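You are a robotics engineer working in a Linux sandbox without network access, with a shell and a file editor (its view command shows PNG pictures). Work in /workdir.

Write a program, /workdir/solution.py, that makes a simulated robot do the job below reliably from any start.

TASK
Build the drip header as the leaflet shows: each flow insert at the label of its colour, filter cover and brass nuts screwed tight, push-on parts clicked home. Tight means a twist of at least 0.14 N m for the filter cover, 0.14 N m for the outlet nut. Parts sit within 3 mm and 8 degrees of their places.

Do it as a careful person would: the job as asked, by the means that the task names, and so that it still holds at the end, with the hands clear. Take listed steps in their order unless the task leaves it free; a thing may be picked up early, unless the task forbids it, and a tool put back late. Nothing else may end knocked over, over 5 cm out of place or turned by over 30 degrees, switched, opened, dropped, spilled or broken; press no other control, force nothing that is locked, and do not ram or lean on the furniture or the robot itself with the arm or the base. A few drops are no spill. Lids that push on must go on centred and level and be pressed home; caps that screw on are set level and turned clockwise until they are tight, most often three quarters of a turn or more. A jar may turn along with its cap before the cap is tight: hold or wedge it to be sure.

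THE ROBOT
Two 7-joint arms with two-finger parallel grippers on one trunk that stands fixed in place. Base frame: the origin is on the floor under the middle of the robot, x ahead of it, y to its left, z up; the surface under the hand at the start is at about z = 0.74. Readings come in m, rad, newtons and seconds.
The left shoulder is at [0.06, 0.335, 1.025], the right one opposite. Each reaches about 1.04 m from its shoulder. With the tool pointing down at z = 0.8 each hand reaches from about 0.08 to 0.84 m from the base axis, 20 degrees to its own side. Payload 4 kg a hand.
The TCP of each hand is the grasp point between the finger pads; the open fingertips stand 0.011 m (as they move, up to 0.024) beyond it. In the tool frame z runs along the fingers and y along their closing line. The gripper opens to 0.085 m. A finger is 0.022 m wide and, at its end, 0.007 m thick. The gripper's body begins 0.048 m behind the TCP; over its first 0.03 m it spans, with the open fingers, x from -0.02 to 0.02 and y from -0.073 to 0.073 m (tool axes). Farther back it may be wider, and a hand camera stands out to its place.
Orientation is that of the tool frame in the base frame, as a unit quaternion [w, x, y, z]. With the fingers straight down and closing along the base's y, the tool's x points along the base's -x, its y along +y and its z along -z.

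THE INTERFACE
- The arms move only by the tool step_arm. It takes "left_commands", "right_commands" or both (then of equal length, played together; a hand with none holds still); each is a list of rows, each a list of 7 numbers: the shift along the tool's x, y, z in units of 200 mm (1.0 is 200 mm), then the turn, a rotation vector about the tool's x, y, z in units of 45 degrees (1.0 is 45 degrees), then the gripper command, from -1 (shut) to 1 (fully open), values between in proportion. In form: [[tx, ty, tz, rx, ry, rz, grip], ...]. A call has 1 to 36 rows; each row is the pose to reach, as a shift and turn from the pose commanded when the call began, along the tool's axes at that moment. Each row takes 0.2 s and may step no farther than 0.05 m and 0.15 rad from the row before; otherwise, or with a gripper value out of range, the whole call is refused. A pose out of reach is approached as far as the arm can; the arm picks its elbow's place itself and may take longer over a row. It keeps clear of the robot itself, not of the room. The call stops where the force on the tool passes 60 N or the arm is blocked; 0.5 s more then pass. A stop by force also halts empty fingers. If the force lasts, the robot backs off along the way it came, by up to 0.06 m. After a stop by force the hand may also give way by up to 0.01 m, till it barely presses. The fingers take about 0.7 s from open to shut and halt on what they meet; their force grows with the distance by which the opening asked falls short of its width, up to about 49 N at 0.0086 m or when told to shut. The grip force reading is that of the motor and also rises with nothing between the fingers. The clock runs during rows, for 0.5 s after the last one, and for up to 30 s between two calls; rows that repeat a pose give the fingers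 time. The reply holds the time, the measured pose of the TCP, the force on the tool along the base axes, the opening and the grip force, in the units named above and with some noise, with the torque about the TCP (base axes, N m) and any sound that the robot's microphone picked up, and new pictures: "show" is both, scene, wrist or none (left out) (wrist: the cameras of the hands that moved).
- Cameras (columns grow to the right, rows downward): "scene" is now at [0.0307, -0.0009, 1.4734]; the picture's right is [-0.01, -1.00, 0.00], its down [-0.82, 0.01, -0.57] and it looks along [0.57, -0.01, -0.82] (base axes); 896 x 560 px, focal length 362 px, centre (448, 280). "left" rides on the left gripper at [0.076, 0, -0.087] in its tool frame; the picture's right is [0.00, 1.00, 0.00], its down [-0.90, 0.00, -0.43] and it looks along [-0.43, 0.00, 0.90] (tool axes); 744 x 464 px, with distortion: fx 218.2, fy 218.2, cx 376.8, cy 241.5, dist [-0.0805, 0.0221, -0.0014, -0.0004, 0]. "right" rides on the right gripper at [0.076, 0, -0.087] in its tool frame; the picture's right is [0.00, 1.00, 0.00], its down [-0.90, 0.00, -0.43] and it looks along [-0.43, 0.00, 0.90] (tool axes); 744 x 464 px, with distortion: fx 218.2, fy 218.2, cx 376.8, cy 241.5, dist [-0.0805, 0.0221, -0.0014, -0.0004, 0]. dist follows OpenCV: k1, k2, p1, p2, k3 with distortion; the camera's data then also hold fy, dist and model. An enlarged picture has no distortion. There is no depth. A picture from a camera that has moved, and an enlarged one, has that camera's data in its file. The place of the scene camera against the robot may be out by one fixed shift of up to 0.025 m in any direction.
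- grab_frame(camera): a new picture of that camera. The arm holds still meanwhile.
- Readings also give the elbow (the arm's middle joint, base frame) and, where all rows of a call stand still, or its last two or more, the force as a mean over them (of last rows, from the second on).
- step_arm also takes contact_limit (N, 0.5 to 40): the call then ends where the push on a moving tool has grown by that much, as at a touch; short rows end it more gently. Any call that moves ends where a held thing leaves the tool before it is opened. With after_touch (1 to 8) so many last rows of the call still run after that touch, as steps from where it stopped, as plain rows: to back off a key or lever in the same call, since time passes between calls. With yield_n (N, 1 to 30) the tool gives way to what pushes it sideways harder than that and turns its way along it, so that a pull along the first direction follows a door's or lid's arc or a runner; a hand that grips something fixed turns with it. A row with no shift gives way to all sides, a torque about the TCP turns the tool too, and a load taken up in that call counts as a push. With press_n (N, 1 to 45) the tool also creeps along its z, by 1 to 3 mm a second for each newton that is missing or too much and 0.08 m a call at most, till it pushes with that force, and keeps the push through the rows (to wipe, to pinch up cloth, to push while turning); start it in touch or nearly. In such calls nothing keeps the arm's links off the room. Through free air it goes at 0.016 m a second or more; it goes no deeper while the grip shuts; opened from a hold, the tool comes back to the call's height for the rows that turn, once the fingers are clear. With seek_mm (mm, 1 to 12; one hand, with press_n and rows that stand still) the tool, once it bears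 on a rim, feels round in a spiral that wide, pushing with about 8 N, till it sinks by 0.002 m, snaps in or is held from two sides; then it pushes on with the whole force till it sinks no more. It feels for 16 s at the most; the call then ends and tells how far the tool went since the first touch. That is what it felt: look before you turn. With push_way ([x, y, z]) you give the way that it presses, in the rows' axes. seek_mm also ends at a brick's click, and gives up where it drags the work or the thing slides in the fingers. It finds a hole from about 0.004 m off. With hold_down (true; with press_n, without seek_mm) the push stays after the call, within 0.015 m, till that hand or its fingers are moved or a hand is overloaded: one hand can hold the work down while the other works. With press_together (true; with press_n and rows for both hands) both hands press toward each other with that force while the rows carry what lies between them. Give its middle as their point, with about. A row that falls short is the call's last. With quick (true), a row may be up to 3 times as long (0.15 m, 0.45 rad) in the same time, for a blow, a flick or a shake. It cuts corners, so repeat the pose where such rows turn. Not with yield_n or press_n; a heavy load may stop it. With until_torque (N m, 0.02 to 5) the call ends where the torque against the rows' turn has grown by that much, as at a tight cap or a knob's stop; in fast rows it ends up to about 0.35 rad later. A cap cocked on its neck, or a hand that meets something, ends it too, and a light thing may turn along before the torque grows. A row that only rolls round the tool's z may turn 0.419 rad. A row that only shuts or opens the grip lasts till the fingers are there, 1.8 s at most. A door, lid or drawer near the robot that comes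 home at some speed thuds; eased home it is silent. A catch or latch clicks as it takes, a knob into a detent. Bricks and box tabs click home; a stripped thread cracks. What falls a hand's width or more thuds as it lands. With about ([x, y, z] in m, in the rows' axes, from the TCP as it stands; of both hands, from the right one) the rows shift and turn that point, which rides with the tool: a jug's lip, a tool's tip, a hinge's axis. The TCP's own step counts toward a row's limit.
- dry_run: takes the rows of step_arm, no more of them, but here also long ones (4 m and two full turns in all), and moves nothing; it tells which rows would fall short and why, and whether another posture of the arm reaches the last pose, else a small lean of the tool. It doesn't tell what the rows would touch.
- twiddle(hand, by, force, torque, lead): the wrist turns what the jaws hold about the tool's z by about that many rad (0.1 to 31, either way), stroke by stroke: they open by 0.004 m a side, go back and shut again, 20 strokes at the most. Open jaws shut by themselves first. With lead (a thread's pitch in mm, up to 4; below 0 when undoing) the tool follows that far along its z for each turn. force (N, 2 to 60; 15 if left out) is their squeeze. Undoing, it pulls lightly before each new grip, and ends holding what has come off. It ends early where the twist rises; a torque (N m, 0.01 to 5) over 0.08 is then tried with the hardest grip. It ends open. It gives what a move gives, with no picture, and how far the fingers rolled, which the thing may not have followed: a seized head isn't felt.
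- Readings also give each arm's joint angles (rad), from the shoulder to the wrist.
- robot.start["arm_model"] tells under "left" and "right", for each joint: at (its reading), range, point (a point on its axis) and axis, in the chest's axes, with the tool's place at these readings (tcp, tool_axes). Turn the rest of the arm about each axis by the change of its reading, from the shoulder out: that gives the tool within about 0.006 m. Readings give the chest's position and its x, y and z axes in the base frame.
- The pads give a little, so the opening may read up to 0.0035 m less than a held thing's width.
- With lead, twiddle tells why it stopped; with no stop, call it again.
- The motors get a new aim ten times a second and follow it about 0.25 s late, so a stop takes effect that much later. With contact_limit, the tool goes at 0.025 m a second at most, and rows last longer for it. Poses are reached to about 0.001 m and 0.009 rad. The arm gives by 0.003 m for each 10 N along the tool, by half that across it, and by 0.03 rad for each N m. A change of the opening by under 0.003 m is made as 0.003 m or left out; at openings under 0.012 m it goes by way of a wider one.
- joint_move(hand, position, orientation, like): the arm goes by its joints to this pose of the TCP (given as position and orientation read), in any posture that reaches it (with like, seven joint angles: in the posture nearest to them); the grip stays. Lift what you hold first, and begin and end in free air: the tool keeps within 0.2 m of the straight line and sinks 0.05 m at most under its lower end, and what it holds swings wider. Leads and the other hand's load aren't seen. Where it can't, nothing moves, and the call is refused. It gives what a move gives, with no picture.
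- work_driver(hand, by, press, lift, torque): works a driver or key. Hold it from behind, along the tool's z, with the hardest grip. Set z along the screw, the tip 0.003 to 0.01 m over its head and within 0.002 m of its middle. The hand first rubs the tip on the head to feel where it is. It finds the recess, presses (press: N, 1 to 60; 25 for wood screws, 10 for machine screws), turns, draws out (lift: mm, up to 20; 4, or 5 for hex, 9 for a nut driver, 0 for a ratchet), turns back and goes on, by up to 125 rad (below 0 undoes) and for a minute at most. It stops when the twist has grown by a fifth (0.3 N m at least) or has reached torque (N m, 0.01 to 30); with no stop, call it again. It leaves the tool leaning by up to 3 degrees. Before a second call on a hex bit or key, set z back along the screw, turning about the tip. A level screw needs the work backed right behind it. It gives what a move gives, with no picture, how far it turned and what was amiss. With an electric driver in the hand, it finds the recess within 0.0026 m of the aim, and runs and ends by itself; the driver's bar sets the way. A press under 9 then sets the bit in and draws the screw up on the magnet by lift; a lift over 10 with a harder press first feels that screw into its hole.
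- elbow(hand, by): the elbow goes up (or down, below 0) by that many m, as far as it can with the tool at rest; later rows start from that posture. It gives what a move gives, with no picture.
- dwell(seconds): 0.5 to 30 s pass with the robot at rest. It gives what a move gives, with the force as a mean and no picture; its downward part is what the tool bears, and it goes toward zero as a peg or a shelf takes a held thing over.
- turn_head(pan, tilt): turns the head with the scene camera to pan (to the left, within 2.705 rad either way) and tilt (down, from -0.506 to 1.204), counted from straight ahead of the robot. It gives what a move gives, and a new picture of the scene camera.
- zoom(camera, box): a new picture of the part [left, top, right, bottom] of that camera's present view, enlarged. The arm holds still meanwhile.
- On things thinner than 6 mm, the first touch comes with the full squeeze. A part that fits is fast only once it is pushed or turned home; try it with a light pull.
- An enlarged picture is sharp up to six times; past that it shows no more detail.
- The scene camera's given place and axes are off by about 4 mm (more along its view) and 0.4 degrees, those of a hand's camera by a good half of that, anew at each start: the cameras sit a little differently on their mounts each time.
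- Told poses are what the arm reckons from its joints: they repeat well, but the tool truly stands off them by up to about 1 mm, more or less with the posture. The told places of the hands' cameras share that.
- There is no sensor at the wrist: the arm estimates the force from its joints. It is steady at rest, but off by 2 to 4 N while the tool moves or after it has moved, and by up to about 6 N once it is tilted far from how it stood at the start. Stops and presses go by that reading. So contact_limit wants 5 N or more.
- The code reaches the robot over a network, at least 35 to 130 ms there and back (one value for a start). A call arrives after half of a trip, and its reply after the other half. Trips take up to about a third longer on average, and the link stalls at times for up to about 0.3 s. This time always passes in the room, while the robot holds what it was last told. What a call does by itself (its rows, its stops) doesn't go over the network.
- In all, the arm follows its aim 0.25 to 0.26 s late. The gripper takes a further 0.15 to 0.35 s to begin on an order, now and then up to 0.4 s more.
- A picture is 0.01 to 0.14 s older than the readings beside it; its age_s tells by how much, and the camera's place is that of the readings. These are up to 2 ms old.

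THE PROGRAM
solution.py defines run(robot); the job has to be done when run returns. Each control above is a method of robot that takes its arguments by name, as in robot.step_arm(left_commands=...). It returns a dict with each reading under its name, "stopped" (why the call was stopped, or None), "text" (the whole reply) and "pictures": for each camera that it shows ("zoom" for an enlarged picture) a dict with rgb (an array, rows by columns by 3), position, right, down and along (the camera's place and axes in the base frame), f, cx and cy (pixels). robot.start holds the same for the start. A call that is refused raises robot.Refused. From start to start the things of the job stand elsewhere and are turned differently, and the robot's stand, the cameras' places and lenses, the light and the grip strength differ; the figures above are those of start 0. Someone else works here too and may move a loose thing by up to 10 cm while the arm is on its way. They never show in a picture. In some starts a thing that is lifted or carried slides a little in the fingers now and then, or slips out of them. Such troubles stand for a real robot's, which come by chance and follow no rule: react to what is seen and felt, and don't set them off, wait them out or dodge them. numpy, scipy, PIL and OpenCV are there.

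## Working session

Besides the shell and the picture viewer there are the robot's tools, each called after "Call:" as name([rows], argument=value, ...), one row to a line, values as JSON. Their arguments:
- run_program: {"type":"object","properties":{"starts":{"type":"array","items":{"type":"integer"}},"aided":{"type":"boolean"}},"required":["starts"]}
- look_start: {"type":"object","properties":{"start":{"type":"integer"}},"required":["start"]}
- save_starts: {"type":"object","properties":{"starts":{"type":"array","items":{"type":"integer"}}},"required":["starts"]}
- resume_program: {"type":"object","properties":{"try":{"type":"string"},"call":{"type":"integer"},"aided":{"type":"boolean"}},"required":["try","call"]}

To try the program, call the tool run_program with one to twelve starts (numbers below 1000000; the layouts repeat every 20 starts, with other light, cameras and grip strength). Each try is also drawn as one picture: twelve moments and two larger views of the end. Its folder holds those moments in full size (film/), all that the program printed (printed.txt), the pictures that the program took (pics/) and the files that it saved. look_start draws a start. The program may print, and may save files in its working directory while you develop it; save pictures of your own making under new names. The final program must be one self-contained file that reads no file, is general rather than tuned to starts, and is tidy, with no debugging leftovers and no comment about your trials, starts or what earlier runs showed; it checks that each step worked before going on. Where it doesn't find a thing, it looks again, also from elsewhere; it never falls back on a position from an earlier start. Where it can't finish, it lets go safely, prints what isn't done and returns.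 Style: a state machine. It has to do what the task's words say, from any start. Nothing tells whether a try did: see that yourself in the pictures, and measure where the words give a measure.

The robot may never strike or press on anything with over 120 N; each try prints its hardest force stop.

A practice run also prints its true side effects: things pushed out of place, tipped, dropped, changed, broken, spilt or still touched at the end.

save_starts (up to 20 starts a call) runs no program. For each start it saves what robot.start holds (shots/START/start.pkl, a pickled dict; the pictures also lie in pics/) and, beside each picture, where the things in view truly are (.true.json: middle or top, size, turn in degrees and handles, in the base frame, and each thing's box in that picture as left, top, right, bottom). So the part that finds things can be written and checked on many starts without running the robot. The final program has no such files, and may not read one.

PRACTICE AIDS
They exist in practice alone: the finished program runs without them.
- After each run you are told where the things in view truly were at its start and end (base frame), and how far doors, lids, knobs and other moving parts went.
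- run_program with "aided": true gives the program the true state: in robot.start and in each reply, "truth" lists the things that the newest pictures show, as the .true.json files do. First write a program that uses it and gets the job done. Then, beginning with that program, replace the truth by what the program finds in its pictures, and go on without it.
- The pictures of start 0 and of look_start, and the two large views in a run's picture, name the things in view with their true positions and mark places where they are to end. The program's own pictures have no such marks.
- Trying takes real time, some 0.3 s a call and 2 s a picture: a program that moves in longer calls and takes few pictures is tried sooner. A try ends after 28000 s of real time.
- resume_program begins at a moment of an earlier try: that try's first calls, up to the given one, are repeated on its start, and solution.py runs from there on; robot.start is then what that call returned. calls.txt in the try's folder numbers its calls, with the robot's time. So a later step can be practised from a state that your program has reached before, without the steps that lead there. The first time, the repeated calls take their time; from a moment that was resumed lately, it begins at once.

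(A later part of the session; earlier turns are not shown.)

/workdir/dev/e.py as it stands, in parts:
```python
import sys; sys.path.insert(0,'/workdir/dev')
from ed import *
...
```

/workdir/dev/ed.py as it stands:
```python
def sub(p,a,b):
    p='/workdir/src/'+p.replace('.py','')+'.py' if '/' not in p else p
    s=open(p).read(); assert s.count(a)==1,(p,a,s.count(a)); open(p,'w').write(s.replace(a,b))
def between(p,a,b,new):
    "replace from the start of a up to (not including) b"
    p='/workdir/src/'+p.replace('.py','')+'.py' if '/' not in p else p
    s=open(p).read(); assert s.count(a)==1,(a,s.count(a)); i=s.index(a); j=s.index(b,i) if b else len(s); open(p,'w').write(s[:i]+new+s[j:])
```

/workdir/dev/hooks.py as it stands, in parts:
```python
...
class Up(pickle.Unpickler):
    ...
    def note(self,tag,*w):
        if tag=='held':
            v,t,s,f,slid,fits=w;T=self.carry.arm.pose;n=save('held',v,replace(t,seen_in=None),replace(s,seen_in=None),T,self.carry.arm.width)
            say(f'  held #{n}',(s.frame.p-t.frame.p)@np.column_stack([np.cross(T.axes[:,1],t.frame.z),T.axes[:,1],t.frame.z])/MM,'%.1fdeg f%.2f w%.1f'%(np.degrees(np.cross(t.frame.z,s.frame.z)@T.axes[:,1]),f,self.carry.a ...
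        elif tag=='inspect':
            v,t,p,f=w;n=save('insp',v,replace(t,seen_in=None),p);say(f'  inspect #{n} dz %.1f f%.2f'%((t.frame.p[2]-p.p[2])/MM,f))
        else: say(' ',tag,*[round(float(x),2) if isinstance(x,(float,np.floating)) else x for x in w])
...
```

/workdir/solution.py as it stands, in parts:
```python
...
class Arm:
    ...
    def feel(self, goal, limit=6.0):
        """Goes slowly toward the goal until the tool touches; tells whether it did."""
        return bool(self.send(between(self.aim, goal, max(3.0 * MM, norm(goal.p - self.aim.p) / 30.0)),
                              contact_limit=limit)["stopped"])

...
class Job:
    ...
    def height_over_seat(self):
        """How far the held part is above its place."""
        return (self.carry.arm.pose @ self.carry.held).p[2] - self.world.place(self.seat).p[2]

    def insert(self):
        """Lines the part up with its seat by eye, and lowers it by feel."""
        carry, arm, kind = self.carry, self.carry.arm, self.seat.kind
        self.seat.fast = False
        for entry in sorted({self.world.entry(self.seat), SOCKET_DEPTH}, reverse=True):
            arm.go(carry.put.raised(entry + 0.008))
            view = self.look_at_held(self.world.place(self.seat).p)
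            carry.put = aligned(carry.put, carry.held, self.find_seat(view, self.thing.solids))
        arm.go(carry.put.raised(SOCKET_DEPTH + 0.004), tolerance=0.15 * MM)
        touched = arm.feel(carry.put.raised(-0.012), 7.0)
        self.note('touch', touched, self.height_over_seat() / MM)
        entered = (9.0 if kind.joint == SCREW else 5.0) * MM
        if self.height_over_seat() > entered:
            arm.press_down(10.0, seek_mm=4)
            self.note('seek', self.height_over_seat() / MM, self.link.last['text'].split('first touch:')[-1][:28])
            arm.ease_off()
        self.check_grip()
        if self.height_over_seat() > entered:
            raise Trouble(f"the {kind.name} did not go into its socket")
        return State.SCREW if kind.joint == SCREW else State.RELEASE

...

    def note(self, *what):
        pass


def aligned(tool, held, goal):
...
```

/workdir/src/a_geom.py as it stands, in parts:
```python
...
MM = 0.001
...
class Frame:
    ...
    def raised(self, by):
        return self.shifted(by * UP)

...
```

```bash
cd /workdir && python3 - <<'E'
import sys; sys.path.insert(0,'/workdir/dev')
from ed import *
sub('i_job','''        touched = arm.feel(carry.put.raised(-0.012), 7.0)
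        self.note('touch', touched, self.height_over_seat() / MM)''','''        arm.feel(carry.put.raised(-0.012), 7.0)
        self.note('touch', self.height_over_seat() / MM)''')
E
cat > dev/mk.sh <<'E'
#!/bin/bash
# usage: mk.sh [python dict of dev options | final]
cd /workdir
cat src/[a-z]_*.py > solution.py
if [ "$1" != final ]; then echo "
OPT = ${1:-dict()}" >> solution.py; cat dev/hooks.py >> solution.py
else python3 - <<'P'
import re
s=open('/workdir/solution.py').read()
s=s.replace("\n    def note(self, *what):\n        pass\n","")
s=re.sub(r"(?m)^ *self\.note\(.*\n","",s)
assert 'note(' not in s
open('/workdir/solution.py','w').write(s)
P
fi
python3 -m pyflakes solution.py 2>/dev/null | head -20; python3 -c "import ast;ast.parse(open('/workdir/solution.py').read())"
E
dev/mk.sh final; awk 'length>118' solution.py | wc -l; wc -l solution.py; cat src/a_geom.py src/b_solids.py src/f_hand.py; dev/mk.sh
```

```text
2
2326 solution.py
import copy
import itertools
import math
import re
from collections import Counter
from dataclasses import dataclass, field, replace
from enum import Enum, auto
from functools import cached_property, lru_cache

import cv2
import numpy as np
from scipy.spatial.transform import Rotation

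MM = 0.001
TABLE_Z = 0.74
UP = np.array([0.0, 0.0, 1.0])
HANDS = ("left", "right")


class Trouble(Exception):
    """A step did not go as planned."""


# ---------------------------------------------------------------- geometry

def norm(v):
    return np.linalg.norm(v, axis=-1)


def unit(v):
    return v / np.maximum(norm(v), 1e-12)[..., None]


def dot(a, b):
    return np.sum(a * b, axis=-1)


def angle(a, b):
    """The angle between unit vectors, in degrees."""
    return np.degrees(np.arccos(np.clip(dot(a, b), -1.0, 1.0)))


def heading(degrees):
    """The level unit vector that points this many degrees left of straight ahead."""
    a = np.radians(degrees)
    return np.stack([np.cos(a), np.sin(a), np.zeros_like(a)], axis=-1)


def leaning(yaw, lean):
    """The unit vector that leans from upright toward this heading."""
    return math.sin(math.radians(lean)) * heading(yaw) + math.cos(math.radians(lean)) * UP


def bearing(v):
    return np.degrees(np.arctan2(v[..., 1], v[..., 0]))


def wrap(degrees):
    return (degrees + 180.0) % 360.0 - 180.0


def turn(rotation_vector):
    return Rotation.from_rotvec(rotation_vector).as_matrix()


def across(axis):
    """Two unit vectors square to the axis and to each other."""
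    first = unit(np.cross(UP if abs(axis[2]) < 0.9 else [0.0, 1.0, 0.0], axis))
    return first, np.cross(axis, first)


def circle(count):
    """Unit vectors evenly round the z axis."""
    return heading(np.arange(count) * 360.0 / count)


def box_points(low, high, spacing):
    """Points on the faces of a box."""
    ticks = [np.linspace(a, b, int(np.ceil((b - a) / spacing)) + 1) for a, b in zip(low, high)]
    grid = np.stack(np.meshgrid(*ticks), axis=-1).reshape(-1, 3)
    return grid[np.any(np.isclose(grid, low) | np.isclose(grid, high), axis=1)]


def within(corners, points):
    """How far the points lie inside a level convex polygon."""
    inward = unit(np.cross(UP, np.roll(corners, -1, axis=0) - corners))
    inward *= np.sign(dot(inward, corners.mean(axis=0) - corners))[:, None]
    return np.min(points @ inward.T - dot(corners, inward), axis=-1)


@dataclass(frozen=True, eq=False)
class Frame:
    """A place p and three axes (columns)."""
    p: np.ndarray
    axes: np.ndarray = field(default_factory=lambda: np.eye(3))

    @staticmethod
    def along(p, axis):
        """A frame whose z is this axis."""
        return Frame(np.asarray(p, float), np.column_stack([*across(axis), axis]))

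    @staticmethod
    def level(p, yaw):
        return Frame(np.asarray(p, float), turn(math.radians(yaw) * UP))

    @property
    def z(self):
        return self.axes[:, 2]

    def to_base(self, points):
        return self.p + points @ self.axes.T

    def to_local(self, points):
        return (points - self.p) @ self.axes

    def __matmul__(self, other):
        return Frame(self.to_base(other.p), self.axes @ other.axes)

    @property
    def inverse(self):
        return Frame(-self.p @ self.axes, self.axes.T)

    def shifted(self, by):
        return Frame(self.p + by, self.axes)

    def raised(self, by):
        return self.shifted(by * UP)

    def turned(self, rotation_vector, about):
        rotation = turn(rotation_vector)
        return Frame(about + rotation @ (self.p - about), rotation @ self.axes)


# ---------------------------------------------------------------- solids

class Lathe:
    """A solid of revolution round its z axis.

    The outline runs from the foot to the top as (height, radius, colour up to the next point), in mm.
    """

    def __init__(self, *outline):
        self.s, self.r = MM * np.array([point[:2] for point in outline], float).T
        self.colours = np.array([point[2] for point in outline[:-1]])
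        self.low, self.high, self.radius = self.s.min(), self.s.max(), self.r.max()
        self.corners = box_points((-self.radius, -self.radius, self.low),
                                  (self.radius, self.radius, self.high), 1.0)

    def cast(self, origin, rays):
        """How far each ray runs before it meets the solid, and the face that it meets."""
        depth, face = np.full(len(rays), np.inf), np.zeros(len(rays), int)
        a, b, c = dot(rays[:, :2], rays[:, :2]), rays[:, :2] @ origin[:2], origin[:2] @ origin[:2]
        rise = rays[:, 2] + 1e-12
        for k, (s0, s1, r0, r1) in enumerate(zip(self.s, self.s[1:], self.r, self.r[1:])):
            if s0 == s1:
                t = (s0 - origin[2]) / rise
                square = (a * t + 2.0 * b) * t + c
                hit = (square - r0 * r0) * (square - r1 * r1) <= 0.0
            else:
                slope = (r1 - r0) / (s1 - s0)
                start = r0 + slope * (origin[2] - s0)
                qa, qb = a - (slope * rise) ** 2 + 1e-12, b - slope * start * rise
                root = qb * qb - qa * (c - start * start)
                t = (-qb - np.sign(s1 - s0) * np.sqrt(np.maximum(root, 0.0))) / qa
                s = origin[2] + t * rise
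                hit = (root > 0.0) & ((s - s0) * (s - s1) <= 0.0)
            hit &= (t > 0.0) & (t < depth)
            depth[hit], face[hit] = t[hit], k
        return depth, face

    def edges(self, origin, spacing):
        """Points on the rims and on the outline as seen from origin, with their tangents."""
        points, tangents = [], []
        for s, r in zip(self.s, self.r):
            spokes = circle(int(2.0 * np.pi * r / spacing) + 8 * (r > 0.0))
            points.append(r * spokes + s * UP)
            tangents.append(np.cross(UP, spokes))
        for s0, s1, r0, r1 in zip(self.s, self.s[1:], self.r, self.r[1:]):
            if s1 - s0 < spacing:
                continue
            cosine = (r0 + (r1 - r0) / (s1 - s0) * (origin[2] - s0)) / (norm(origin[:2]) + 1e-9)
            share = shares(s1 - s0, spacing)
            for side in (-1.0, 1.0) if abs(cosine) < 0.95 else ():
                spoke = heading(bearing(origin) + side * math.degrees(math.acos(cosine)))
                run = (r1 - r0) * spoke + (s1 - s0) * UP
                points.append(r0 * spoke + s0 * UP + share * run)
                tangents.append(np.tile(unit(run), (len(share), 1)))
        return np.vstack(points), np.vstack(tangents)

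    @cached_property
    def drums(self):
        """Cylinders (foot, top, radius) that together enclose the solid."""
        walls = [(s0, s1, max(r0, r1))
                 for s0, s1, r0, r1 in zip(self.s, self.s[1:], self.r, self.r[1:]) if s1 > s0]
        drums = [list(walls[0])]
        for s0, s1, r in walls[1:]:
            if abs(r - drums[-1][2]) < 1.0 * MM:
                drums[-1][1:] = max(s1, drums[-1][1]), max(r, drums[-1][2])
            else:
                drums.append([s0, s1, r])
        return drums

    def gap(self, points):
        """The distance of each point from the solid; below zero inside it."""
        radius = np.hypot(points[:, 0], points[:, 1])
        return np.min([outside(np.column_stack([radius - r, np.abs(points[:, 2] - (s0 + s1) / 2.0)
                                                - (s1 - s0) / 2.0]))
                       for s0, s1, r in self.drums], axis=0)

    @cached_property
    def skin(self):
        """Points all over the outside."""
        return np.vstack([r * circle(20) + s * UP for s0, s1, r in self.drums
                          for s in np.linspace(s0, s1, int((s1 - s0) / 0.008) + 2)])


class Block:
    """A box between two corners, in mm."""

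    def __init__(self, low, high, colour):
        self.low, self.high = MM * np.array(low, float), MM * np.array(high, float)
        self.colours = np.full(3, colour)
        self.corners = np.array(list(itertools.product(*zip(self.low, self.high))))

    def cast(self, origin, rays):
        first, second = (self.low - origin) / (rays + 1e-12), (self.high - origin) / (rays + 1e-12)
        entries = np.minimum(first, second)
        entry, leave = entries.max(axis=1), np.maximum(first, second).min(axis=1)
        return np.where((entry < leave) & (entry > 0.0), entry, np.inf), entries.argmax(axis=1)

    def edges(self, origin, spacing):
        points, tangents = [], []
        for a, b in itertools.combinations(self.corners, 2):
            if np.count_nonzero(b - a) == 1 and norm(b - a) > 3.0 * spacing:
                points.append(a + shares(norm(b - a), 2.0 * spacing) * (b - a))
                tangents.append(np.tile(unit(b - a), (len(points[-1]), 1)))
        return np.vstack(points), np.vstack(tangents)

    def gap(self, points):
        return outside(np.maximum(self.low - points, points - self.high))


def shares(length, spacing):
    count = int(length / spacing)
    return (np.arange(count)[:, None] + 0.5) / count


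def outside(excess):
    return norm(np.maximum(excess, 0.0)) + np.minimum(excess.max(axis=1), 0.0)


@dataclass(frozen=True, eq=False)
class Solid:
    """A shape at its place. Only exact ones are traced in pictures."""
    shape: object
    frame: Frame
    exact: bool = True

    def carried(self, frame):
        return Solid(self.shape, frame @ self.frame, self.exact)

    @cached_property
    def corners(self):
        return self.frame.to_base(self.shape.corners)

    @cached_property
    def ball(self):
        middle = self.corners.mean(axis=0)
        return middle, norm(self.corners[0] - middle)

    def cast(self, origin, rays):
        return self.shape.cast(self.frame.to_local(origin), rays @ self.frame.axes)


def cast(solids, origin, rays):
    """For each ray: how far it runs, the solid (-1: none) and face that it meets, and the colour."""
    depth = np.full(len(rays), np.inf)
    which, face, colour = np.full((3, len(rays)), -1)
    for k, solid in enumerate(solids):
        toward, radius = solid.ball[0] - origin, solid.ball[1]
        near = np.flatnonzero((rays @ toward) ** 2 > toward @ toward - radius * radius)
        if len(near):
            run, met = solid.cast(origin, rays[near])
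            first = run < depth[near]
            near, met = near[first], met[first]
            depth[near], which[near], face[near] = run[first], k, met
            colour[near] = solid.shape.colours[met]
    return depth, which, face, colour


def clearance(points, solids, most=0.02):
    """The least distance between the points and the solids, counted up to `most`."""
    low, high = points.min(axis=0) - most, points.max(axis=0) + most
    for solid in solids:
        own_low, own_high = solid.corners.min(axis=0), solid.corners.max(axis=0)
        if np.all(own_low < high) and np.all(own_high > low):
            near = points[np.all((points > own_low - most) & (points < own_high + most), axis=1)]
            if len(near):
                most = min(most, solid.shape.gap(solid.frame.to_local(near)).min())
                if most < 0.0:
                    break
    return most


# ---------------------------------------------------------------- the hand and the room that it needs

FULL_OPENING = 0.085
PAD_HALF_WIDTH, PAD_LENGTH = 0.011, 0.0375
FINGER_GAP = 4.0 * MM
# Half width, inner and outer face, and back and front from the fingertip, of a finger's pieces (mm).
FINGER_PIECES = ((11, 0, 7, -38, 0), (11, 5, 14, -40, -6), (15, 2, 18, -48, -33),
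                 (15, 2, 33, -60, -41), (19, -2, 40, -80, -58), (20, -8, 46, -104, -78))
BODY_BLOCKS = [Block(*corners, DARK) for corners in (
    ((-20, -42, -100), (20, 42, -46)),       # palm
    ((-40, -40, -260), (40, 40, -97)),       # wrist
    ((-65, -65, -370), (65, 65, -250)),      # wrist joint
    ((62, -18, -116), (91, 18, -79)),        # camera
    ((85, -18, -110), (102, 18, -86)),
    ((-56, -20, -116), (-32, 20, -78)),      # block opposite the camera
    ((35, -52, -162), (82, 52, -136)))]      # housing above the camera


def fingertip(opening):
    """How far beyond the TCP the fingertips stand; they swing on links of 57 mm."""
    swing = opening / 2.0 / 0.05715 - 0.094
    return 0.05715 * math.sqrt(1.0 - swing * swing) - 0.0324


def finger_blocks(opening, tip):
    """Blocks round the pads, fingers and links, in the tool frame; the two pads come first."""
    blocks = []
    for half, inner, outer, back, front in FINGER_PIECES:
        y0, y1 = opening / MM / 2.0 + inner, min(opening / MM / 2.0 + outer, 76.0)
        z0, z1 = tip / MM + back, tip / MM + front
        blocks += [Block((-half, y0, z0), (half, y1, z1), DARK), Block((-half, -y1, z0), (half, -y0, z1), DARK)]
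    return blocks


@lru_cache
def hand_points(width, gap=FINGER_GAP):
    """Points on the hand, open by this gap beside a thing of this width; the fingertips come first."""
    fingers = finger_blocks(min(width + 2.0 * gap, FULL_OPENING), fingertip(width))
    spacings = [0.0056] * 2 + [0.0075] * 2 + [0.012] * 4 + [0.022] * 4 + [0.014, 0.04, 0.07, 0.013, 0.013, 0.025, 0.03]
    margins = [0.0] * 13 + [0.006] * 6
    return np.vstack([box_points(block.low - margin, block.high + margin, spacing)
                      for block, spacing, margin in zip(fingers + BODY_BLOCKS, spacings, margins)])


class Terrain:
    """The height of all that stands on the table, on a millimetre grid."""
    CORNER, CELLS = np.array([0.1, -0.7]), np.array([1050, 1400])

    def __init__(self, solids):
        heights = np.full(self.CELLS, TABLE_Z, np.float32)
        for solid in solids:
            cells = self.cells(solid.corners)
            window = tuple(slice(low, high + 1) for low, high in zip(cells.min(axis=0), cells.max(axis=0)))
            ground = self.places(window)
            origin = solid.ball[0] + 50.0 * UP
            rays = unit(ground.reshape(-1, 3) - origin)
            tops = origin[2] + rays[:, 2] * solid.cast(origin, rays)[0]
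            heights[window] = np.maximum(heights[window], tops.reshape(ground.shape[:2]))
        self.maps = {0: heights}

    def cells(self, points):
        return np.clip(((points[..., :2] - self.CORNER) / MM + 0.5).astype(np.int32), 0, self.CELLS - 1)

    def places(self, window):
        xy = self.CORNER + MM * np.moveaxis(np.mgrid[window], 0, -1)
        return np.concatenate([xy, np.full_like(xy[..., :1], TABLE_Z)], axis=-1)

    def height(self, points, berth=0):
        """The greatest height within this many millimetres of each point."""
        if berth not in self.maps:
            shape = cv2.MORPH_ELLIPSE if berth < 8 else cv2.MORPH_RECT
            self.maps[berth] = cv2.dilate(self.maps[0], cv2.getStructuringElement(shape, (2 * berth + 1,) * 2))
        cells = self.cells(points)
        return self.maps[berth][cells[..., 0], cells[..., 1]]

    def headroom(self, p, axes, points, berth):
        """For each of these tool poses: how far the points that ride with it are above the terrain."""
        rooms = [np.zeros(0)]
        for first in range(0, len(p), 100):
            placed = p[first:first + 100, None] + points @ axes[first:first + 100].transpose(0, 2, 1)
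            rooms.append(np.min(placed[..., 2] - self.height(placed, berth), axis=1))
        return np.concatenate(rooms)

    def room(self, poses, points, berth):
        return self.headroom(np.array([pose.p for pose in poses]), np.array([pose.axes for pose in poses]),
                             points, berth)

    def free_spots(self, mat, wishes, shunned):
        """Open places on the mat, one near each of the wished ones and far from the shunned."""
        window = np.s_[0:self.CELLS[0]:5, 0:self.CELLS[1]:5]
        places = self.places(window)
        bare = (self.height(places, 3) < TABLE_Z + MM) & (within(mat, places) > 0.03)
        for point in shunned:
            bare &= norm(places - point) > 0.09
        room = 5.0 * MM * cv2.distanceTransform(bare.astype(np.uint8), cv2.DIST_L2, 5)
        spots = []
        for wish in wishes:
            merit = 3.0 * np.minimum(room, 0.075) - norm(places[..., :2] - wish[:2]) - (room < 0.04)
            best = places[np.unravel_index(np.argmax(merit), merit.shape)]
            if all(norm(best - other) > 0.04 for other in spots):
                spots.append(best)
        return spots
```

Call:
run_program(starts=[32,36,101,104,106,107,109,110,111,119,138,143])

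```text
start 32: the program ran to its end; ended at 2093 s after 1064 calls; force stops 0; side effects: none; picture: runs/021_start32/film.png
truly, at the start (base frame, m): filter screen middle [0.56, 0.299, 0.773], turned -64.0 degrees; pressure cartridge middle [0.702, 0.381, 0.758], turned 116.0 degrees; blue flow insert middle [0.618, 0.043, 0.762], turned -92.0 degrees; yellow flow insert middle [0.791, 0.226, 0.756], turned 67.0 degrees; green flow insert middle [0.658, -0.123, 0.756], turned -103.0 degrees; orange flow insert middle [0.672, 0.103, 0.756], turned 51.0 degrees; filter cover middle [0.414, 0.169, 0.763], turned 132.0 degrees; cartridge cap middle [0.443, 0.074, 0.757], turned 145.0 degrees; pressure gauge middle [0.47, -0.032, 0.76], turned -121.0 degrees; air vent middle [0.718, 0.224, 0.751], turned 167.0 degrees; valve handwheel middle [0.564, -0.07, 0.748], turned 118.0 degrees; valve handwheel middle [0.536, -0.133, 0.748], turned 75.0 degrees; valve handwheel middle [0.493, -0.286, 0.748], turned -107.0 degrees; valve handwheel middle [0.417, -0.417, 0.748], turned -138.0 degrees; outlet nut middle [0.663, -0.234, 0.755], turned 139.0 degrees; outlet nut middle [0.75, -0.282, 0.754], turned 109.0 degrees
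truly, at the end (base frame, m): filter screen middle [0.822, 0.069, 0.825], turned -4.0 degrees; blue flow insert middle [0.724, -0.025, 0.8], turned 27.0 degrees; yellow flow insert middle [0.724, -0.085, 0.8], turned -52.0 degrees; green flow insert middle [0.724, -0.145, 0.8], turned -149.0 degrees; orange flow insert middle [0.724, -0.205, 0.8], turned 20.0 degrees; filter cover middle [0.822, 0.07, 0.828], turned 105.0 degrees; cartridge cap middle [0.822, 0.01, 0.811], turned 116.0 degrees; pressure gauge middle [0.822, -0.115, 0.809], turned 149.0 degrees; air vent middle [0.822, -0.235, 0.811], turned 115.0 degrees; valve handwheel middle [0.776, -0.025, 0.796], turned 42.0 degrees; valve handwheel middle [0.776, -0.085, 0.796], turned 163.0 degrees; valve handwheel middle [0.776, -0.145, 0.796], turned 177.0 degrees; valve handwheel middle [0.776, -0.205, 0.796], turned -3.0 degrees; outlet nut middle [0.724, -0.145, 0.812], turned 21.0 degrees; outlet nut middle [0.724, -0.205, 0.812], turned 157.0 degrees; outlet nut middle [0.724, -0.025, 0.812], turned 179.0 degrees
The drip header is built.
END real 1626 cpu 154 troubles 0

start 36: the program ran to its end; ended at 2034 s after 1054 calls; force stops 0; side effects: none; picture: runs/021_start36/film.png
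truly, at the start (base frame, m): filter screen middle [0.549, 0.246, 0.773], turned 84.0 degrees; pressure cartridge middle [0.744, 0.249, 0.758], turned -142.0 degrees; blue flow insert middle [0.621, 0.089, 0.756], turned 119.0 degrees; yellow flow insert middle [0.519, 0.102, 0.756], turned -108.0 degrees; green flow insert middle [0.616, 0.026, 0.756], turned 127.0 degrees; orange flow insert middle [0.51, 0.071, 0.756], turned -96.0 degrees; filter cover middle [0.498, 0.344, 0.763], turned 172.0 degrees; cartridge cap middle [0.507, 0.021, 0.757], turned -91.0 degrees; pressure gauge middle [0.707, 0.196, 0.76], turned -103.0 degrees; air vent middle [0.441, 0.186, 0.752], turned -19.0 degrees; valve handwheel middle [0.479, -0.23, 0.748], turned -136.0 degrees; valve handwheel middle [0.545, -0.135, 0.748], turned 110.0 degrees; valve handwheel middle [0.499, -0.04, 0.748], turned -34.0 degrees; valve handwheel middle [0.474, -0.292, 0.748], turned 43.0 degrees; outlet nut middle [0.602, -0.059, 0.754], turned 161.0 degrees; outlet nut middle [0.628, -0.232, 0.755], turned -178.0 degrees
truly, at the end (base frame, m): filter screen middle [0.772, 0.119, 0.825], turned 144.0 degrees; pressure cartridge middle [0.772, 0.06, 0.808], turned 158.0 degrees; blue flow insert middle [0.674, 0.025, 0.8], turned 165.0 degrees; yellow flow insert middle [0.674, -0.035, 0.8], turned -153.0 degrees; green flow insert middle [0.674, -0.095, 0.8], turned 157.0 degrees; orange flow insert middle [0.674, -0.155, 0.8], turned 173.0 degrees; filter cover middle [0.772, 0.12, 0.828], turned 129.0 degrees; cartridge cap middle [0.772, 0.06, 0.811], turned 147.0 degrees; pressure gauge middle [0.772, -0.065, 0.809], turned -176.0 degrees; air vent middle [0.772, -0.185, 0.811],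 turned 110.0 degrees; valve handwheel middle [0.726, -0.035, 0.796], turned -62.0 degrees; valve handwheel middle [0.726, -0.095, 0.796], turned -7.0 degrees; valve handwheel middle [0.726, 0.025, 0.796], turned 40.0 degrees; valve handwheel middle [0.726, -0.155, 0.796], turned 29.0 degrees; outlet nut middle [0.674, -0.155, 0.812], turned 27.0 degrees; outlet nut middle [0.674, -0.035, 0.812], turned 16.0 degrees
GRASP: the handwheel is not in the fingers as it should be
BRING: the part slipped out of the right hand
The drip header is built.
END real 1595 cpu 156 troubles 2

start 101: the program ran to its end; ended at 1972 s after 1001 calls; force stops 0; side effects: none; picture: runs/021_start101/film.png
truly, at the start (base frame, m): filter screen middle [0.413, -0.043, 0.773], turned 92.0 degrees; pressure cartridge middle [0.39, 0.034, 0.758], turned 32.0 degrees; blue flow insert middle [0.462, 0.028, 0.756], turned -163.0 degrees; yellow flow insert middle [0.584, 0.252, 0.756], turned -70.0 degrees; green flow insert middle [0.488, -0.023, 0.756], turned 117.0 degrees; orange flow insert middle [0.538, 0.191, 0.762], turned -87.0 degrees; filter cover middle [0.403, 0.145, 0.763], turned -147.0 degrees; cartridge cap middle [0.461, 0.293, 0.757], turned -131.0 degrees; pressure gauge middle [0.588, 0.437, 0.76], turned -171.0 degrees; air vent middle [0.371, 0.264, 0.751], turned 148.0 degrees; valve handwheel middle [0.35, -0.093, 0.748], turned -37.0 degrees; valve handwheel middle [0.557, 0.003, 0.748], turned -34.0 degrees; valve handwheel middle [0.67, -0.323, 0.748], turned -170.0 degrees; valve handwheel middle [0.499, -0.137, 0.748], turned -102.0 degrees; outlet nut middle [0.562, -0.114, 0.754], turned 31.0 degrees; outlet nut middle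 [0.505, -0.216, 0.754], turned 56.0 degrees
truly, at the end (base frame, m): filter screen middle [0.722, 0.17, 0.825], turned 47.0 degrees; pressure cartridge middle [0.723, 0.11, 0.808], turned 17.0 degrees; blue flow insert middle [0.624, 0.075, 0.8], turned 18.0 degrees; yellow flow insert middle [0.624, 0.015, 0.8], turned -130.0 degrees; green flow insert middle [0.624, -0.045, 0.8], turned 117.0 degrees; orange flow insert middle [0.624, -0.106, 0.8], turned 108.0 degrees; filter cover middle [0.722, 0.17, 0.828], turned 120.0 degrees; cartridge cap middle [0.722, 0.11, 0.811], turned 147.0 degrees; pressure gauge middle [0.722, -0.015, 0.809], turned -126.0 degrees; air vent middle [0.722, -0.135, 0.811], turned 106.0 degrees; valve handwheel middle [0.676, -0.105, 0.796], turned 53.0 degrees; valve handwheel middle [0.676, 0.075, 0.796], turned -170.0 degrees; valve handwheel middle [0.676, -0.045, 0.796], turned 113.0 degrees; valve handwheel middle [0.676, 0.015, 0.796], turned -26.0 degrees; outlet nut middle [0.624, -0.045, 0.812], turned 166.0 degrees; outlet nut middle [0.624, 0.075, 0.812], turned 30.0 degrees
The drip header is built.
END real 1548 cpu 130 troubles 0

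start 104: the program ran to its end; ended at 1912 s after 1007 calls; force stops 0; side effects: none; picture: runs/021_start104/film.png
truly, at the start (base frame, m): filter screen middle [0.52, -0.067, 0.773], turned 57.0 degrees; pressure cartridge middle [0.579, -0.189, 0.758], turned 3.0 degrees; blue flow insert middle [0.563, -0.102, 0.756], turned 33.0 degrees; yellow flow insert middle [0.508, 0.024, 0.756], turned 130.0 degrees; green flow insert middle [0.597, -0.071, 0.756], turned -123.0 degrees; orange flow insert middle [0.634, 0.158, 0.746], turned 3.0 degrees; filter cover middle [0.447, 0.23, 0.763], turned 126.0 degrees; cartridge cap middle [0.461, -0.171, 0.757], turned 20.0 degrees; pressure gauge middle [0.734, 0.232, 0.76], turned -20.0 degrees; air vent middle [0.523, 0.212, 0.752], turned 121.0 degrees; valve handwheel middle [0.533, -0.22, 0.748], turned 80.0 degrees; valve handwheel middle [0.473, -0.295, 0.748], turned 158.0 degrees; valve handwheel middle [0.605, -0.117, 0.748], turned 24.0 degrees; valve handwheel middle [0.418, -0.375, 0.748], turned -34.0 degrees; outlet nut middle [0.58, -0.249, 0.754], turned -180.0 degrees; outlet nut middle [0.697, -0.296, 0.754], turned -133.0 degrees
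truly, at the end (base frame, m): filter screen middle [0.772, 0.07, 0.825], turned 116.0 degrees; pressure cartridge middle [0.772, 0.01, 0.808], turned 124.0 degrees; blue flow insert middle [0.674, -0.026, 0.8], turned -42.0 degrees; yellow flow insert middle [0.674, -0.086, 0.8], turned 25.0 degrees; green flow insert middle [0.674, -0.145, 0.8], turned 147.0 degrees; orange flow insert middle [0.674, -0.205, 0.8], turned 135.0 degrees; filter cover middle [0.772, 0.07, 0.828], turned 124.0 degrees; cartridge cap middle [0.772, 0.01, 0.811], turned -159.0 degrees; pressure gauge middle [0.772, -0.115, 0.809], turned -124.0 degrees; air vent middle [0.772, -0.235, 0.811], turned 89.0 degrees; valve handwheel middle [0.726, -0.025, 0.796], turned 169.0 degrees; valve handwheel middle [0.726, -0.145, 0.796], turned 52.0 degrees; valve handwheel middle [0.726, -0.085, 0.796], turned 173.0 degrees; valve handwheel middle [0.726, -0.205, 0.796], turned 71.0 degrees; outlet nut middle [0.674, -0.025, 0.812], turned 29.0 degrees; outlet nut middle [0.674, -0.205, 0.812], turned -167.0 degrees
GRASP: the part slipped out of the right hand
The drip header is built.
END real 1513 cpu 132 troubles 1

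start 106: the program ran to its end; ended at 1998 s after 1077 calls; force stops 0; side effects: none; picture: runs/021_start106/film.png
truly, at the start (base frame, m): filter screen middle [0.571, -0.05, 0.773], turned 63.0 degrees; pressure cartridge middle [0.495, 0.054, 0.758], turned 81.0 degrees; blue flow insert middle [0.514, 0.139, 0.756], turned -128.0 degrees; yellow flow insert middle [0.678, 0.247, 0.756], turned 168.0 degrees; green flow insert middle [0.598, 0.008, 0.762], turned -87.0 degrees; orange flow insert middle [0.605, 0.217, 0.756], turned -137.0 degrees; filter cover middle [0.39, 0.246, 0.763], turned -124.0 degrees; cartridge cap middle [0.422, 0.337, 0.757], turned 161.0 degrees; pressure gauge middle [0.816, 0.365, 0.76], turned -170.0 degrees; air vent middle [0.49, 0.308, 0.751], turned -140.0 degrees; valve handwheel middle [0.378, -0.025, 0.748], turned -173.0 degrees; valve handwheel middle [0.712, -0.274, 0.748], turned -162.0 degrees; valve handwheel middle [0.437, -0.044, 0.748], turned 119.0 degrees; valve handwheel middle [0.638, -0.192, 0.748], turned 49.0 degrees; outlet nut middle [0.577, -0.107, 0.754], turned -72.0 degrees; outlet nut middle [0.557, -0.24, 0.754], turned -114.0 degrees
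truly, at the end (base frame, m): filter screen middle [0.772, 0.17, 0.825], turned 93.0 degrees; pressure cartridge middle [0.772, 0.11, 0.808], turned 155.0 degrees; blue flow insert middle [0.674, 0.075, 0.8], turned -23.0 degrees; yellow flow insert middle [0.674, 0.015, 0.8], turned 153.0 degrees; green flow insert middle [0.674, -0.045, 0.8], turned -134.0 degrees; orange flow insert middle [0.674, -0.105, 0.8], turned -92.0 degrees; filter cover middle [0.772, 0.17, 0.828], turned 118.0 degrees; cartridge cap middle [0.772, 0.11, 0.811], turned 137.0 degrees; pressure gauge middle [0.772, -0.015, 0.809], turned 158.0 degrees; air vent middle [0.772, -0.135, 0.811], turned 89.0 degrees; valve handwheel middle [0.726, -0.105, 0.796], turned -55.0 degrees; valve handwheel middle [0.726, -0.045, 0.796], turned -177.0 degrees; valve handwheel middle [0.726, 0.075, 0.796], turned -77.0 degrees; valve handwheel middle [0.726, 0.015, 0.796], turned -11.0 degrees; outlet nut middle [0.674, 0.015, 0.812], turned 115.0 degrees; outlet nut middle [0.674, -0.045, 0.812], turned 165.0 degrees
PRESS: the air vent did not click
GRASP: the part slipped out of the left hand
The drip header is built.
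END real 1588 cpu 147 troubles 2

start 107: the program ran to its end; ended at 1787 s after 948 calls; force stops 0; side effects: none; picture: runs/021_start107/film.png
truly, at the start (base frame, m): filter screen middle [0.445, 0.284, 0.773], turned 157.0 degrees; pressure cartridge middle [0.47, 0.028, 0.758], turned 108.0 degrees; blue flow insert middle [0.532, -0.057, 0.756], turned -130.0 degrees; yellow flow insert middle [0.528, 0.166, 0.762], turned -90.0 degrees; green flow insert middle [0.53, -0.022, 0.756], turned -168.0 degrees; orange flow insert middle [0.343, 0.039, 0.756], turned -123.0 degrees; filter cover middle [0.352, 0.22, 0.763], turned 134.0 degrees; cartridge cap middle [0.377, -0.028, 0.757], turned 178.0 degrees; pressure gauge middle [0.688, 0.401, 0.76], turned -15.0 degrees; air vent middle [0.764, 0.232, 0.751], turned 116.0 degrees; valve handwheel middle [0.599, -0.5, 0.748], turned -89.0 degrees; valve handwheel middle [0.383, -0.177, 0.748], turned -45.0 degrees; valve handwheel middle [0.595, -0.448, 0.748], turned -89.0 degrees; valve handwheel middle [0.464, -0.214, 0.748], turned 130.0 degrees; outlet nut middle [0.559, -0.114, 0.754], turned 17.0 degrees; outlet nut middle [0.639, -0.264, 0.754], turned -42.0 degrees
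truly, at the end (base frame, m): filter screen middle [0.722, 0.119, 0.825], turned 97.0 degrees; pressure cartridge middle [0.722, 0.059, 0.808], turned 93.0 degrees; blue flow insert middle [0.624, 0.025, 0.8], turned 155.0 degrees; yellow flow insert middle [0.624, -0.035, 0.8], turned -180.0 degrees; green flow insert middle [0.624, -0.095, 0.8], turned 133.0 degrees; orange flow insert middle [0.624, -0.156, 0.8], turned -168.0 degrees; filter cover middle [0.722, 0.12, 0.828], turned 134.0 degrees; cartridge cap middle [0.722, 0.06, 0.811], turned 123.0 degrees; pressure gauge middle [0.722, -0.065, 0.809], turned -16.0 degrees; air vent middle [0.722, -0.185, 0.811], turned 105.0 degrees; valve handwheel middle [0.676, -0.035, 0.796], turned 121.0 degrees; valve handwheel middle [0.676, -0.155, 0.796], turned -30.0 degrees; valve handwheel middle [0.676, -0.095, 0.796], turned 0.0 degrees; valve handwheel middle [0.676, 0.025, 0.796], turned -50.0 degrees; outlet nut middle [0.624, -0.155, 0.812], turned 165.0 degrees; outlet nut middle [0.624, -0.095, 0.812], turned -106.0 degrees
The drip header is built.
END real 1426 cpu 114 troubles 0

start 109: the program ran to its end; ended at 1983 s after 1027 calls; force stops 0; side effects: none; picture: runs/021_start109/film.png
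truly, at the start (base frame, m): filter screen middle [0.566, -0.132, 0.773], turned 92.0 degrees; pressure cartridge middle [0.605, 0.376, 0.758], turned -133.0 degrees; blue flow insert middle [0.547, 0.092, 0.762], turned -89.0 degrees; yellow flow insert middle [0.468, 0.135, 0.756], turned 134.0 degrees; green flow insert middle [0.548, 0.048, 0.762], turned -89.0 degrees; orange flow insert middle [0.546, 0.136, 0.762], turned -89.0 degrees; filter cover middle [0.463, 0.287, 0.763], turned -21.0 degrees; cartridge cap middle [0.515, -0.016, 0.757], turned 73.0 degrees; pressure gauge middle [0.365, 0.347, 0.76], turned 106.0 degrees; air vent middle [0.369, 0.205, 0.751], turned 137.0 degrees; valve handwheel middle [0.456, 0.068, 0.748], turned 49.0 degrees; valve handwheel middle [0.666, -0.399, 0.748], turned -62.0 degrees; valve handwheel middle [0.374, -0.086, 0.748], turned 105.0 degrees; valve handwheel middle [0.473, -0.312, 0.748], turned 9.0 degrees; outlet nut middle [0.494, -0.136, 0.754], turned -116.0 degrees; outlet nut middle [0.513, -0.217, 0.754], turned 48.0 degrees
truly, at the end (base frame, m): filter screen middle [0.721, 0.12, 0.825], turned -163.0 degrees; pressure cartridge middle [0.722, 0.06, 0.808], turned 152.0 degrees; blue flow insert middle [0.624, 0.025, 0.8], turned -164.0 degrees; yellow flow insert middle [0.624, -0.035, 0.8], turned 44.0 degrees; green flow insert middle [0.624, -0.095, 0.8], turned -149.0 degrees; orange flow insert middle [0.624, -0.155, 0.8], turned 166.0 degrees; filter cover middle [0.722, 0.12, 0.828], turned 138.0 degrees; cartridge cap middle [0.722, 0.06, 0.811], turned 177.0 degrees; pressure gauge middle [0.722, -0.065, 0.809], turned 0.0 degrees; air vent middle [0.722, -0.185, 0.811], turned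 87.0 degrees; valve handwheel middle [0.676, 0.025, 0.796], turned 64.0 degrees; valve handwheel middle [0.676, -0.035, 0.796], turned 162.0 degrees; valve handwheel middle [0.676, -0.155, 0.796], turned -149.0 degrees; valve handwheel middle [0.676, -0.095, 0.796], turned -35.0 degrees; outlet nut middle [0.624, -0.095, 0.812], turned 173.0 degrees; outlet nut middle [0.624, -0.035, 0.812], turned 171.0 degrees
GRASP: the part slipped out of the right hand
The drip header is built.
END real 1573 cpu 135 troubles 1

start 110: the program ran to its end; ended at 1778 s after 943 calls; force stops 0; side effects: none; picture: runs/021_start110/film.png
truly, at the start (base frame, m): filter screen middle [0.411, 0.062, 0.773], turned 51.0 degrees; pressure cartridge middle [0.502, 0.41, 0.758], turned 63.0 degrees; blue flow insert middle [0.455, 0.103, 0.756], turned 85.0 degrees; yellow flow insert middle [0.643, 0.234, 0.756], turned -18.0 degrees; green flow insert middle [0.457, 0.05, 0.756], turned 54.0 degrees; orange flow insert middle [0.565, 0.161, 0.756], turned 141.0 degrees; filter cover middle [0.431, 0.285, 0.763], turned -24.0 degrees; cartridge cap middle [0.331, 0.065, 0.757], turned 174.0 degrees; pressure gauge middle [0.682, 0.375, 0.76], turned 33.0 degrees; air vent middle [0.508, 0.016, 0.751], turned 81.0 degrees; valve handwheel middle [0.453, 0.005, 0.748], turned -125.0 degrees; valve handwheel middle [0.427, -0.381, 0.748], turned 142.0 degrees; valve handwheel middle [0.394, -0.262, 0.748], turned -157.0 degrees; valve handwheel middle [0.521, -0.162, 0.748], turned 107.0 degrees; outlet nut middle [0.544, -0.079, 0.754], turned -68.0 degrees; outlet nut middle [0.467, -0.056, 0.768], turned -80.0 degrees
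truly, at the end (base frame, m): filter screen middle [0.723, 0.17, 0.825], turned 168.0 degrees; pressure cartridge middle [0.722, 0.11, 0.808], turned -88.0 degrees; blue flow insert middle [0.624, 0.075, 0.8], turned -170.0 degrees; yellow flow insert middle [0.624, 0.014, 0.8], turned -19.0 degrees; green flow insert middle [0.625, -0.045, 0.8], turned 39.0 degrees; orange flow insert middle [0.624, -0.106, 0.8], turned -172.0 degrees; filter cover middle [0.722, 0.17, 0.828], turned -164.0 degrees; cartridge cap middle [0.722, 0.11, 0.811], turned 126.0 degrees; pressure gauge middle [0.722, -0.015, 0.809], turned 62.0 degrees; air vent middle [0.722, -0.135, 0.811], turned -105.0 degrees; valve handwheel middle [0.676, 0.075, 0.796], turned 40.0 degrees; valve handwheel middle [0.676, -0.045, 0.796], turned 52.0 degrees; valve handwheel middle [0.676, -0.105, 0.796], turned 157.0 degrees; valve handwheel middle [0.676, 0.015, 0.796], turned 2.0 degrees; outlet nut middle [0.624, 0.015, 0.812], turned -152.0 degrees; outlet nut middle [0.624, 0.075, 0.812], turned -65.0 degrees
The drip header is built.
END real 1399 cpu 115 troubles 0

start 111: the program ran to its end; ended at 2174 s after 1122 calls; force stops 0; side effects: none; picture: runs/021_start111/film.png
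truly, at the start (base frame, m): filter screen middle [0.464, 0.021, 0.773], turned 118.0 degrees; pressure cartridge middle [0.468, -0.223, 0.758], turned -66.0 degrees; blue flow insert middle [0.528, 0.078, 0.762], turned -90.0 degrees; yellow flow insert middle [0.399, 0.082, 0.756], turned -66.0 degrees; green flow insert middle [0.573, 0.114, 0.756], turned 85.0 degrees; orange flow insert middle [0.528, 0.122, 0.762], turned -90.0 degrees; filter cover middle [0.408, 0.368, 0.763], turned -95.0 degrees; cartridge cap middle [0.726, 0.338, 0.757], turned 60.0 degrees; pressure gauge middle [0.503, 0.363, 0.76], turned 87.0 degrees; air vent middle [0.35, 0.205, 0.752], turned -167.0 degrees; valve handwheel middle [0.651, -0.351, 0.748], turned -149.0 degrees; valve handwheel middle [0.368, -0.076, 0.748], turned 129.0 degrees; valve handwheel middle [0.462, -0.321, 0.748], turned 129.0 degrees; valve handwheel middle [0.554, -0.031, 0.748], turned 169.0 degrees; outlet nut middle [0.546, -0.093, 0.754], turned -161.0 degrees; outlet nut middle [0.489, -0.112, 0.754], turned -134.0 degrees
truly, at the end (base frame, m): filter screen middle [0.722, 0.119, 0.825], turned -60.0 degrees; pressure cartridge middle [0.722, 0.059, 0.808], turned 100.0 degrees; blue flow insert middle [0.624, 0.025, 0.8], turned -15.0 degrees; yellow flow insert middle [0.624, -0.036, 0.8], turned -157.0 degrees; green flow insert middle [0.624, -0.096, 0.8], turned 25.0 degrees; orange flow insert middle [0.624, -0.155, 0.8], turned -134.0 degrees; filter cover middle [0.722, 0.12, 0.828], turned 135.0 degrees; cartridge cap middle [0.722, 0.06, 0.811], turned 145.0 degrees; pressure gauge middle [0.722, -0.065, 0.809], turned 87.0 degrees; air vent middle [0.722, -0.185, 0.811],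 turned 76.0 degrees; valve handwheel middle [0.676, -0.035, 0.796], turned 84.0 degrees; valve handwheel middle [0.676, -0.155, 0.796], turned 129.0 degrees; valve handwheel middle [0.676, -0.095, 0.796], turned 84.0 degrees; valve handwheel middle [0.676, 0.025, 0.796], turned -148.0 degrees; outlet nut middle [0.624, -0.035, 0.812], turned 61.0 degrees; outlet nut middle [0.624, 0.025, 0.812], turned -150.0 degrees
GRASP: the cartridge cap is not in the fingers as it should be
INSERT: the air vent did not go into its socket
PRESS: there is no way to press the air vent
BRING: the part slipped out of the right hand
BRING: the part slipped out of the right hand
The drip header is built.
END real 1711 cpu 184 troubles 5

start 119: the program ran to its end; ended at 1871 s after 991 calls; force stops 0; side effects: none; picture: runs/021_start119/film.png
truly, at the start (base frame, m): filter screen middle [0.535, 0.004, 0.773], turned 125.0 degrees; pressure cartridge middle [0.443, -0.026, 0.758], turned -60.0 degrees; blue flow insert middle [0.534, 0.108, 0.762], turned -93.0 degrees; yellow flow insert middle [0.431, 0.136, 0.756], turned 89.0 degrees; green flow insert middle [0.531, 0.064, 0.762], turned -93.0 degrees; orange flow insert middle [0.625, 0.288, 0.756], turned 2.0 degrees; filter cover middle [0.366, 0.32, 0.763], turned -112.0 degrees; cartridge cap middle [0.375, 0.021, 0.757], turned 106.0 degrees; pressure gauge middle [0.441, 0.075, 0.76], turned -106.0 degrees; air vent middle [0.5, 0.494, 0.751], turned -156.0 degrees; valve handwheel middle [0.526, -0.266, 0.748], turned -27.0 degrees; valve handwheel middle [0.63, -0.201, 0.748], turned -173.0 degrees; valve handwheel middle [0.351, -0.197, 0.748], turned 88.0 degrees; valve handwheel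 middle [0.451, -0.28, 0.748], turned 111.0 degrees; outlet nut middle [0.505, -0.078, 0.754], turned -62.0 degrees; outlet nut middle [0.409, -0.126, 0.754], turned 65.0 degrees
truly, at the end (base frame, m): filter screen middle [0.723, 0.17, 0.825], turned -131.0 degrees; pressure cartridge middle [0.722, 0.109, 0.808], turned 180.0 degrees; blue flow insert middle [0.624, 0.075, 0.8], turned -168.0 degrees; yellow flow insert middle [0.624, 0.014, 0.8], turned -166.0 degrees; green flow insert middle [0.624, -0.045, 0.8], turned -93.0 degrees; orange flow insert middle [0.624, -0.105, 0.8], turned -28.0 degrees; filter cover middle [0.722, 0.17, 0.828], turned -134.0 degrees; cartridge cap middle [0.722, 0.11, 0.811], turned 154.0 degrees; pressure gauge middle [0.722, -0.015, 0.809], turned 134.0 degrees; air vent middle [0.722, -0.135, 0.811], turned 109.0 degrees; valve handwheel middle [0.676, 0.015, 0.796], turned 48.0 degrees; valve handwheel middle [0.676, 0.075, 0.796], turned -39.0 degrees; valve handwheel middle [0.676, -0.105, 0.796], turned 163.0 degrees; valve handwheel middle [0.676, -0.045, 0.796], turned -37.0 degrees; outlet nut middle [0.624, -0.105, 0.812], turned 16.0 degrees; outlet nut middle [0.624, 0.015, 0.812], turned -165.0 degrees
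The drip header is built.
END real 1474 cpu 130 troubles 0

start 138: the program ran to its end; ended at 2039 s after 1036 calls; force stops 0; side effects: none; picture: runs/021_start138/film.png
truly, at the start (base frame, m): filter screen middle [0.441, 0.013, 0.773], turned 28.0 degrees; pressure cartridge middle [0.437, -0.103, 0.758], turned 128.0 degrees; blue flow insert middle [0.443, 0.181, 0.746], turned -84.0 degrees; yellow flow insert middle [0.619, 0.25, 0.756], turned 117.0 degrees; green flow insert middle [0.497, 0.033, 0.756], turned -138.0 degrees; orange flow insert middle [0.571, 0.185, 0.756], turned -40.0 degrees; filter cover middle [0.312, 0.278, 0.763], turned -162.0 degrees; cartridge cap middle [0.74, 0.314, 0.757], turned 166.0 degrees; pressure gauge middle [0.306, 0.182, 0.76], turned -110.0 degrees; air vent middle [0.412, 0.294, 0.751], turned -161.0 degrees; valve handwheel middle [0.595, -0.355, 0.748], turned -108.0 degrees; valve handwheel middle [0.417, 0.214, 0.748], turned -145.0 degrees; valve handwheel middle [0.555, 0.054, 0.748], turned 100.0 degrees; valve handwheel middle [0.326, -0.135, 0.748], turned 153.0 degrees; outlet nut middle [0.534, -0.036, 0.754], turned -112.0 degrees; outlet nut middle [0.557, -0.143, 0.754], turned -20.0 degrees
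truly, at the end (base frame, m): filter screen middle [0.721, 0.17, 0.825], turned 133.0 degrees; pressure cartridge middle [0.722, 0.11, 0.808], turned -69.0 degrees; blue flow insert middle [0.624, 0.075, 0.8], turned 59.0 degrees; yellow flow insert middle [0.625, 0.015, 0.8], turned -138.0 degrees; green flow insert middle [0.624, -0.045, 0.8], turned -153.0 degrees; orange flow insert middle [0.624, -0.106, 0.8], turned -25.0 degrees; filter cover middle [0.722, 0.17, 0.828], turned 128.0 degrees; cartridge cap middle [0.722, 0.11, 0.811], turned 162.0 degrees; pressure gauge middle [0.722, -0.015, 0.809], turned 174.0 degrees; air vent middle [0.722, -0.135, 0.811], turned 109.0 degrees; valve handwheel middle [0.676, 0.015, 0.796], turned -77.0 degrees; valve handwheel middle [0.676, -0.045, 0.796], turned 124.0 degrees; valve handwheel middle [0.676, 0.075, 0.796], turned 132.0 degrees; valve handwheel middle [0.676, -0.105, 0.796], turned -162.0 degrees; outlet nut middle [0.624, 0.075, 0.812], turned 17.0 degrees; outlet nut middle [0.624, -0.105, 0.812], turned -120.0 degrees
GRASP: the blue flow insert is not in the fingers as it should be
The drip header is built.
END real 1610 cpu 163 troubles 1

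start 143: the program ran to its end; ended at 1764 s after 936 calls; force stops 0; side effects: none; picture: runs/021_start143/film.png
truly, at the start (base frame, m): filter screen middle [0.393, 0.222, 0.773], turned -132.0 degrees; pressure cartridge middle [0.417, -0.014, 0.758], turned -87.0 degrees; blue flow insert middle [0.456, 0.092, 0.756], turned -40.0 degrees; yellow flow insert middle [0.485, 0.295, 0.756], turned -84.0 degrees; green flow insert middle [0.376, 0.05, 0.756], turned -170.0 degrees; orange flow insert middle [0.462, 0.215, 0.756], turned -108.0 degrees; filter cover middle [0.313, 0.221, 0.763], turned 76.0 degrees; cartridge cap middle [0.661, 0.254, 0.757], turned -158.0 degrees; pressure gauge middle [0.693, 0.329, 0.76], turned -20.0 degrees; air vent middle [0.406, 0.355, 0.751], turned 162.0 degrees; valve handwheel middle [0.471, -0.138, 0.748], turned -74.0 degrees; valve handwheel middle [0.548, -0.081, 0.748], turned -63.0 degrees; valve handwheel middle [0.675, -0.198, 0.748], turned 68.0 degrees; valve handwheel middle [0.349, -0.087, 0.748], turned 84.0 degrees; outlet nut middle [0.494, -0.015, 0.754], turned 48.0 degrees; outlet nut middle [0.532, -0.146, 0.768], turned -104.0 degrees
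truly, at the end (base frame, m): filter screen middle [0.722, 0.169, 0.825], turned -177.0 degrees; pressure cartridge middle [0.721, 0.11, 0.808], turned -102.0 degrees; blue flow insert middle [0.625, 0.075, 0.8], turned -100.0 degrees; yellow flow insert middle [0.624, 0.014, 0.8], turned -85.0 degrees; green flow insert middle [0.624, -0.046, 0.8], turned -170.0 degrees; orange flow insert middle [0.624, -0.106, 0.8], turned 86.0 degrees; filter cover middle [0.722, 0.17, 0.828], turned 16.0 degrees; cartridge cap middle [0.722, 0.11, 0.811], turned 160.0 degrees; pressure gauge middle [0.722, -0.015, 0.809], turned 24.0 degrees; air vent middle [0.722, -0.135, 0.811], turned 120.0 degrees; valve handwheel middle [0.676, 0.015, 0.796], turned 1.0 degrees; valve handwheel middle [0.676, 0.075, 0.796], turned 131.0 degrees; valve handwheel middle [0.676, -0.045, 0.796], turned -6.0 degrees; valve handwheel middle [0.676, -0.105, 0.796], turned 147.0 degrees; outlet nut middle [0.624, 0.015, 0.812], turned 77.0 degrees; outlet nut middle [0.624, 0.075, 0.812], turned 136.0 degrees
GRASP: the handwheel is not in the fingers as it should be
The drip header is built.
END real 1379 cpu 109 troubles 1
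```

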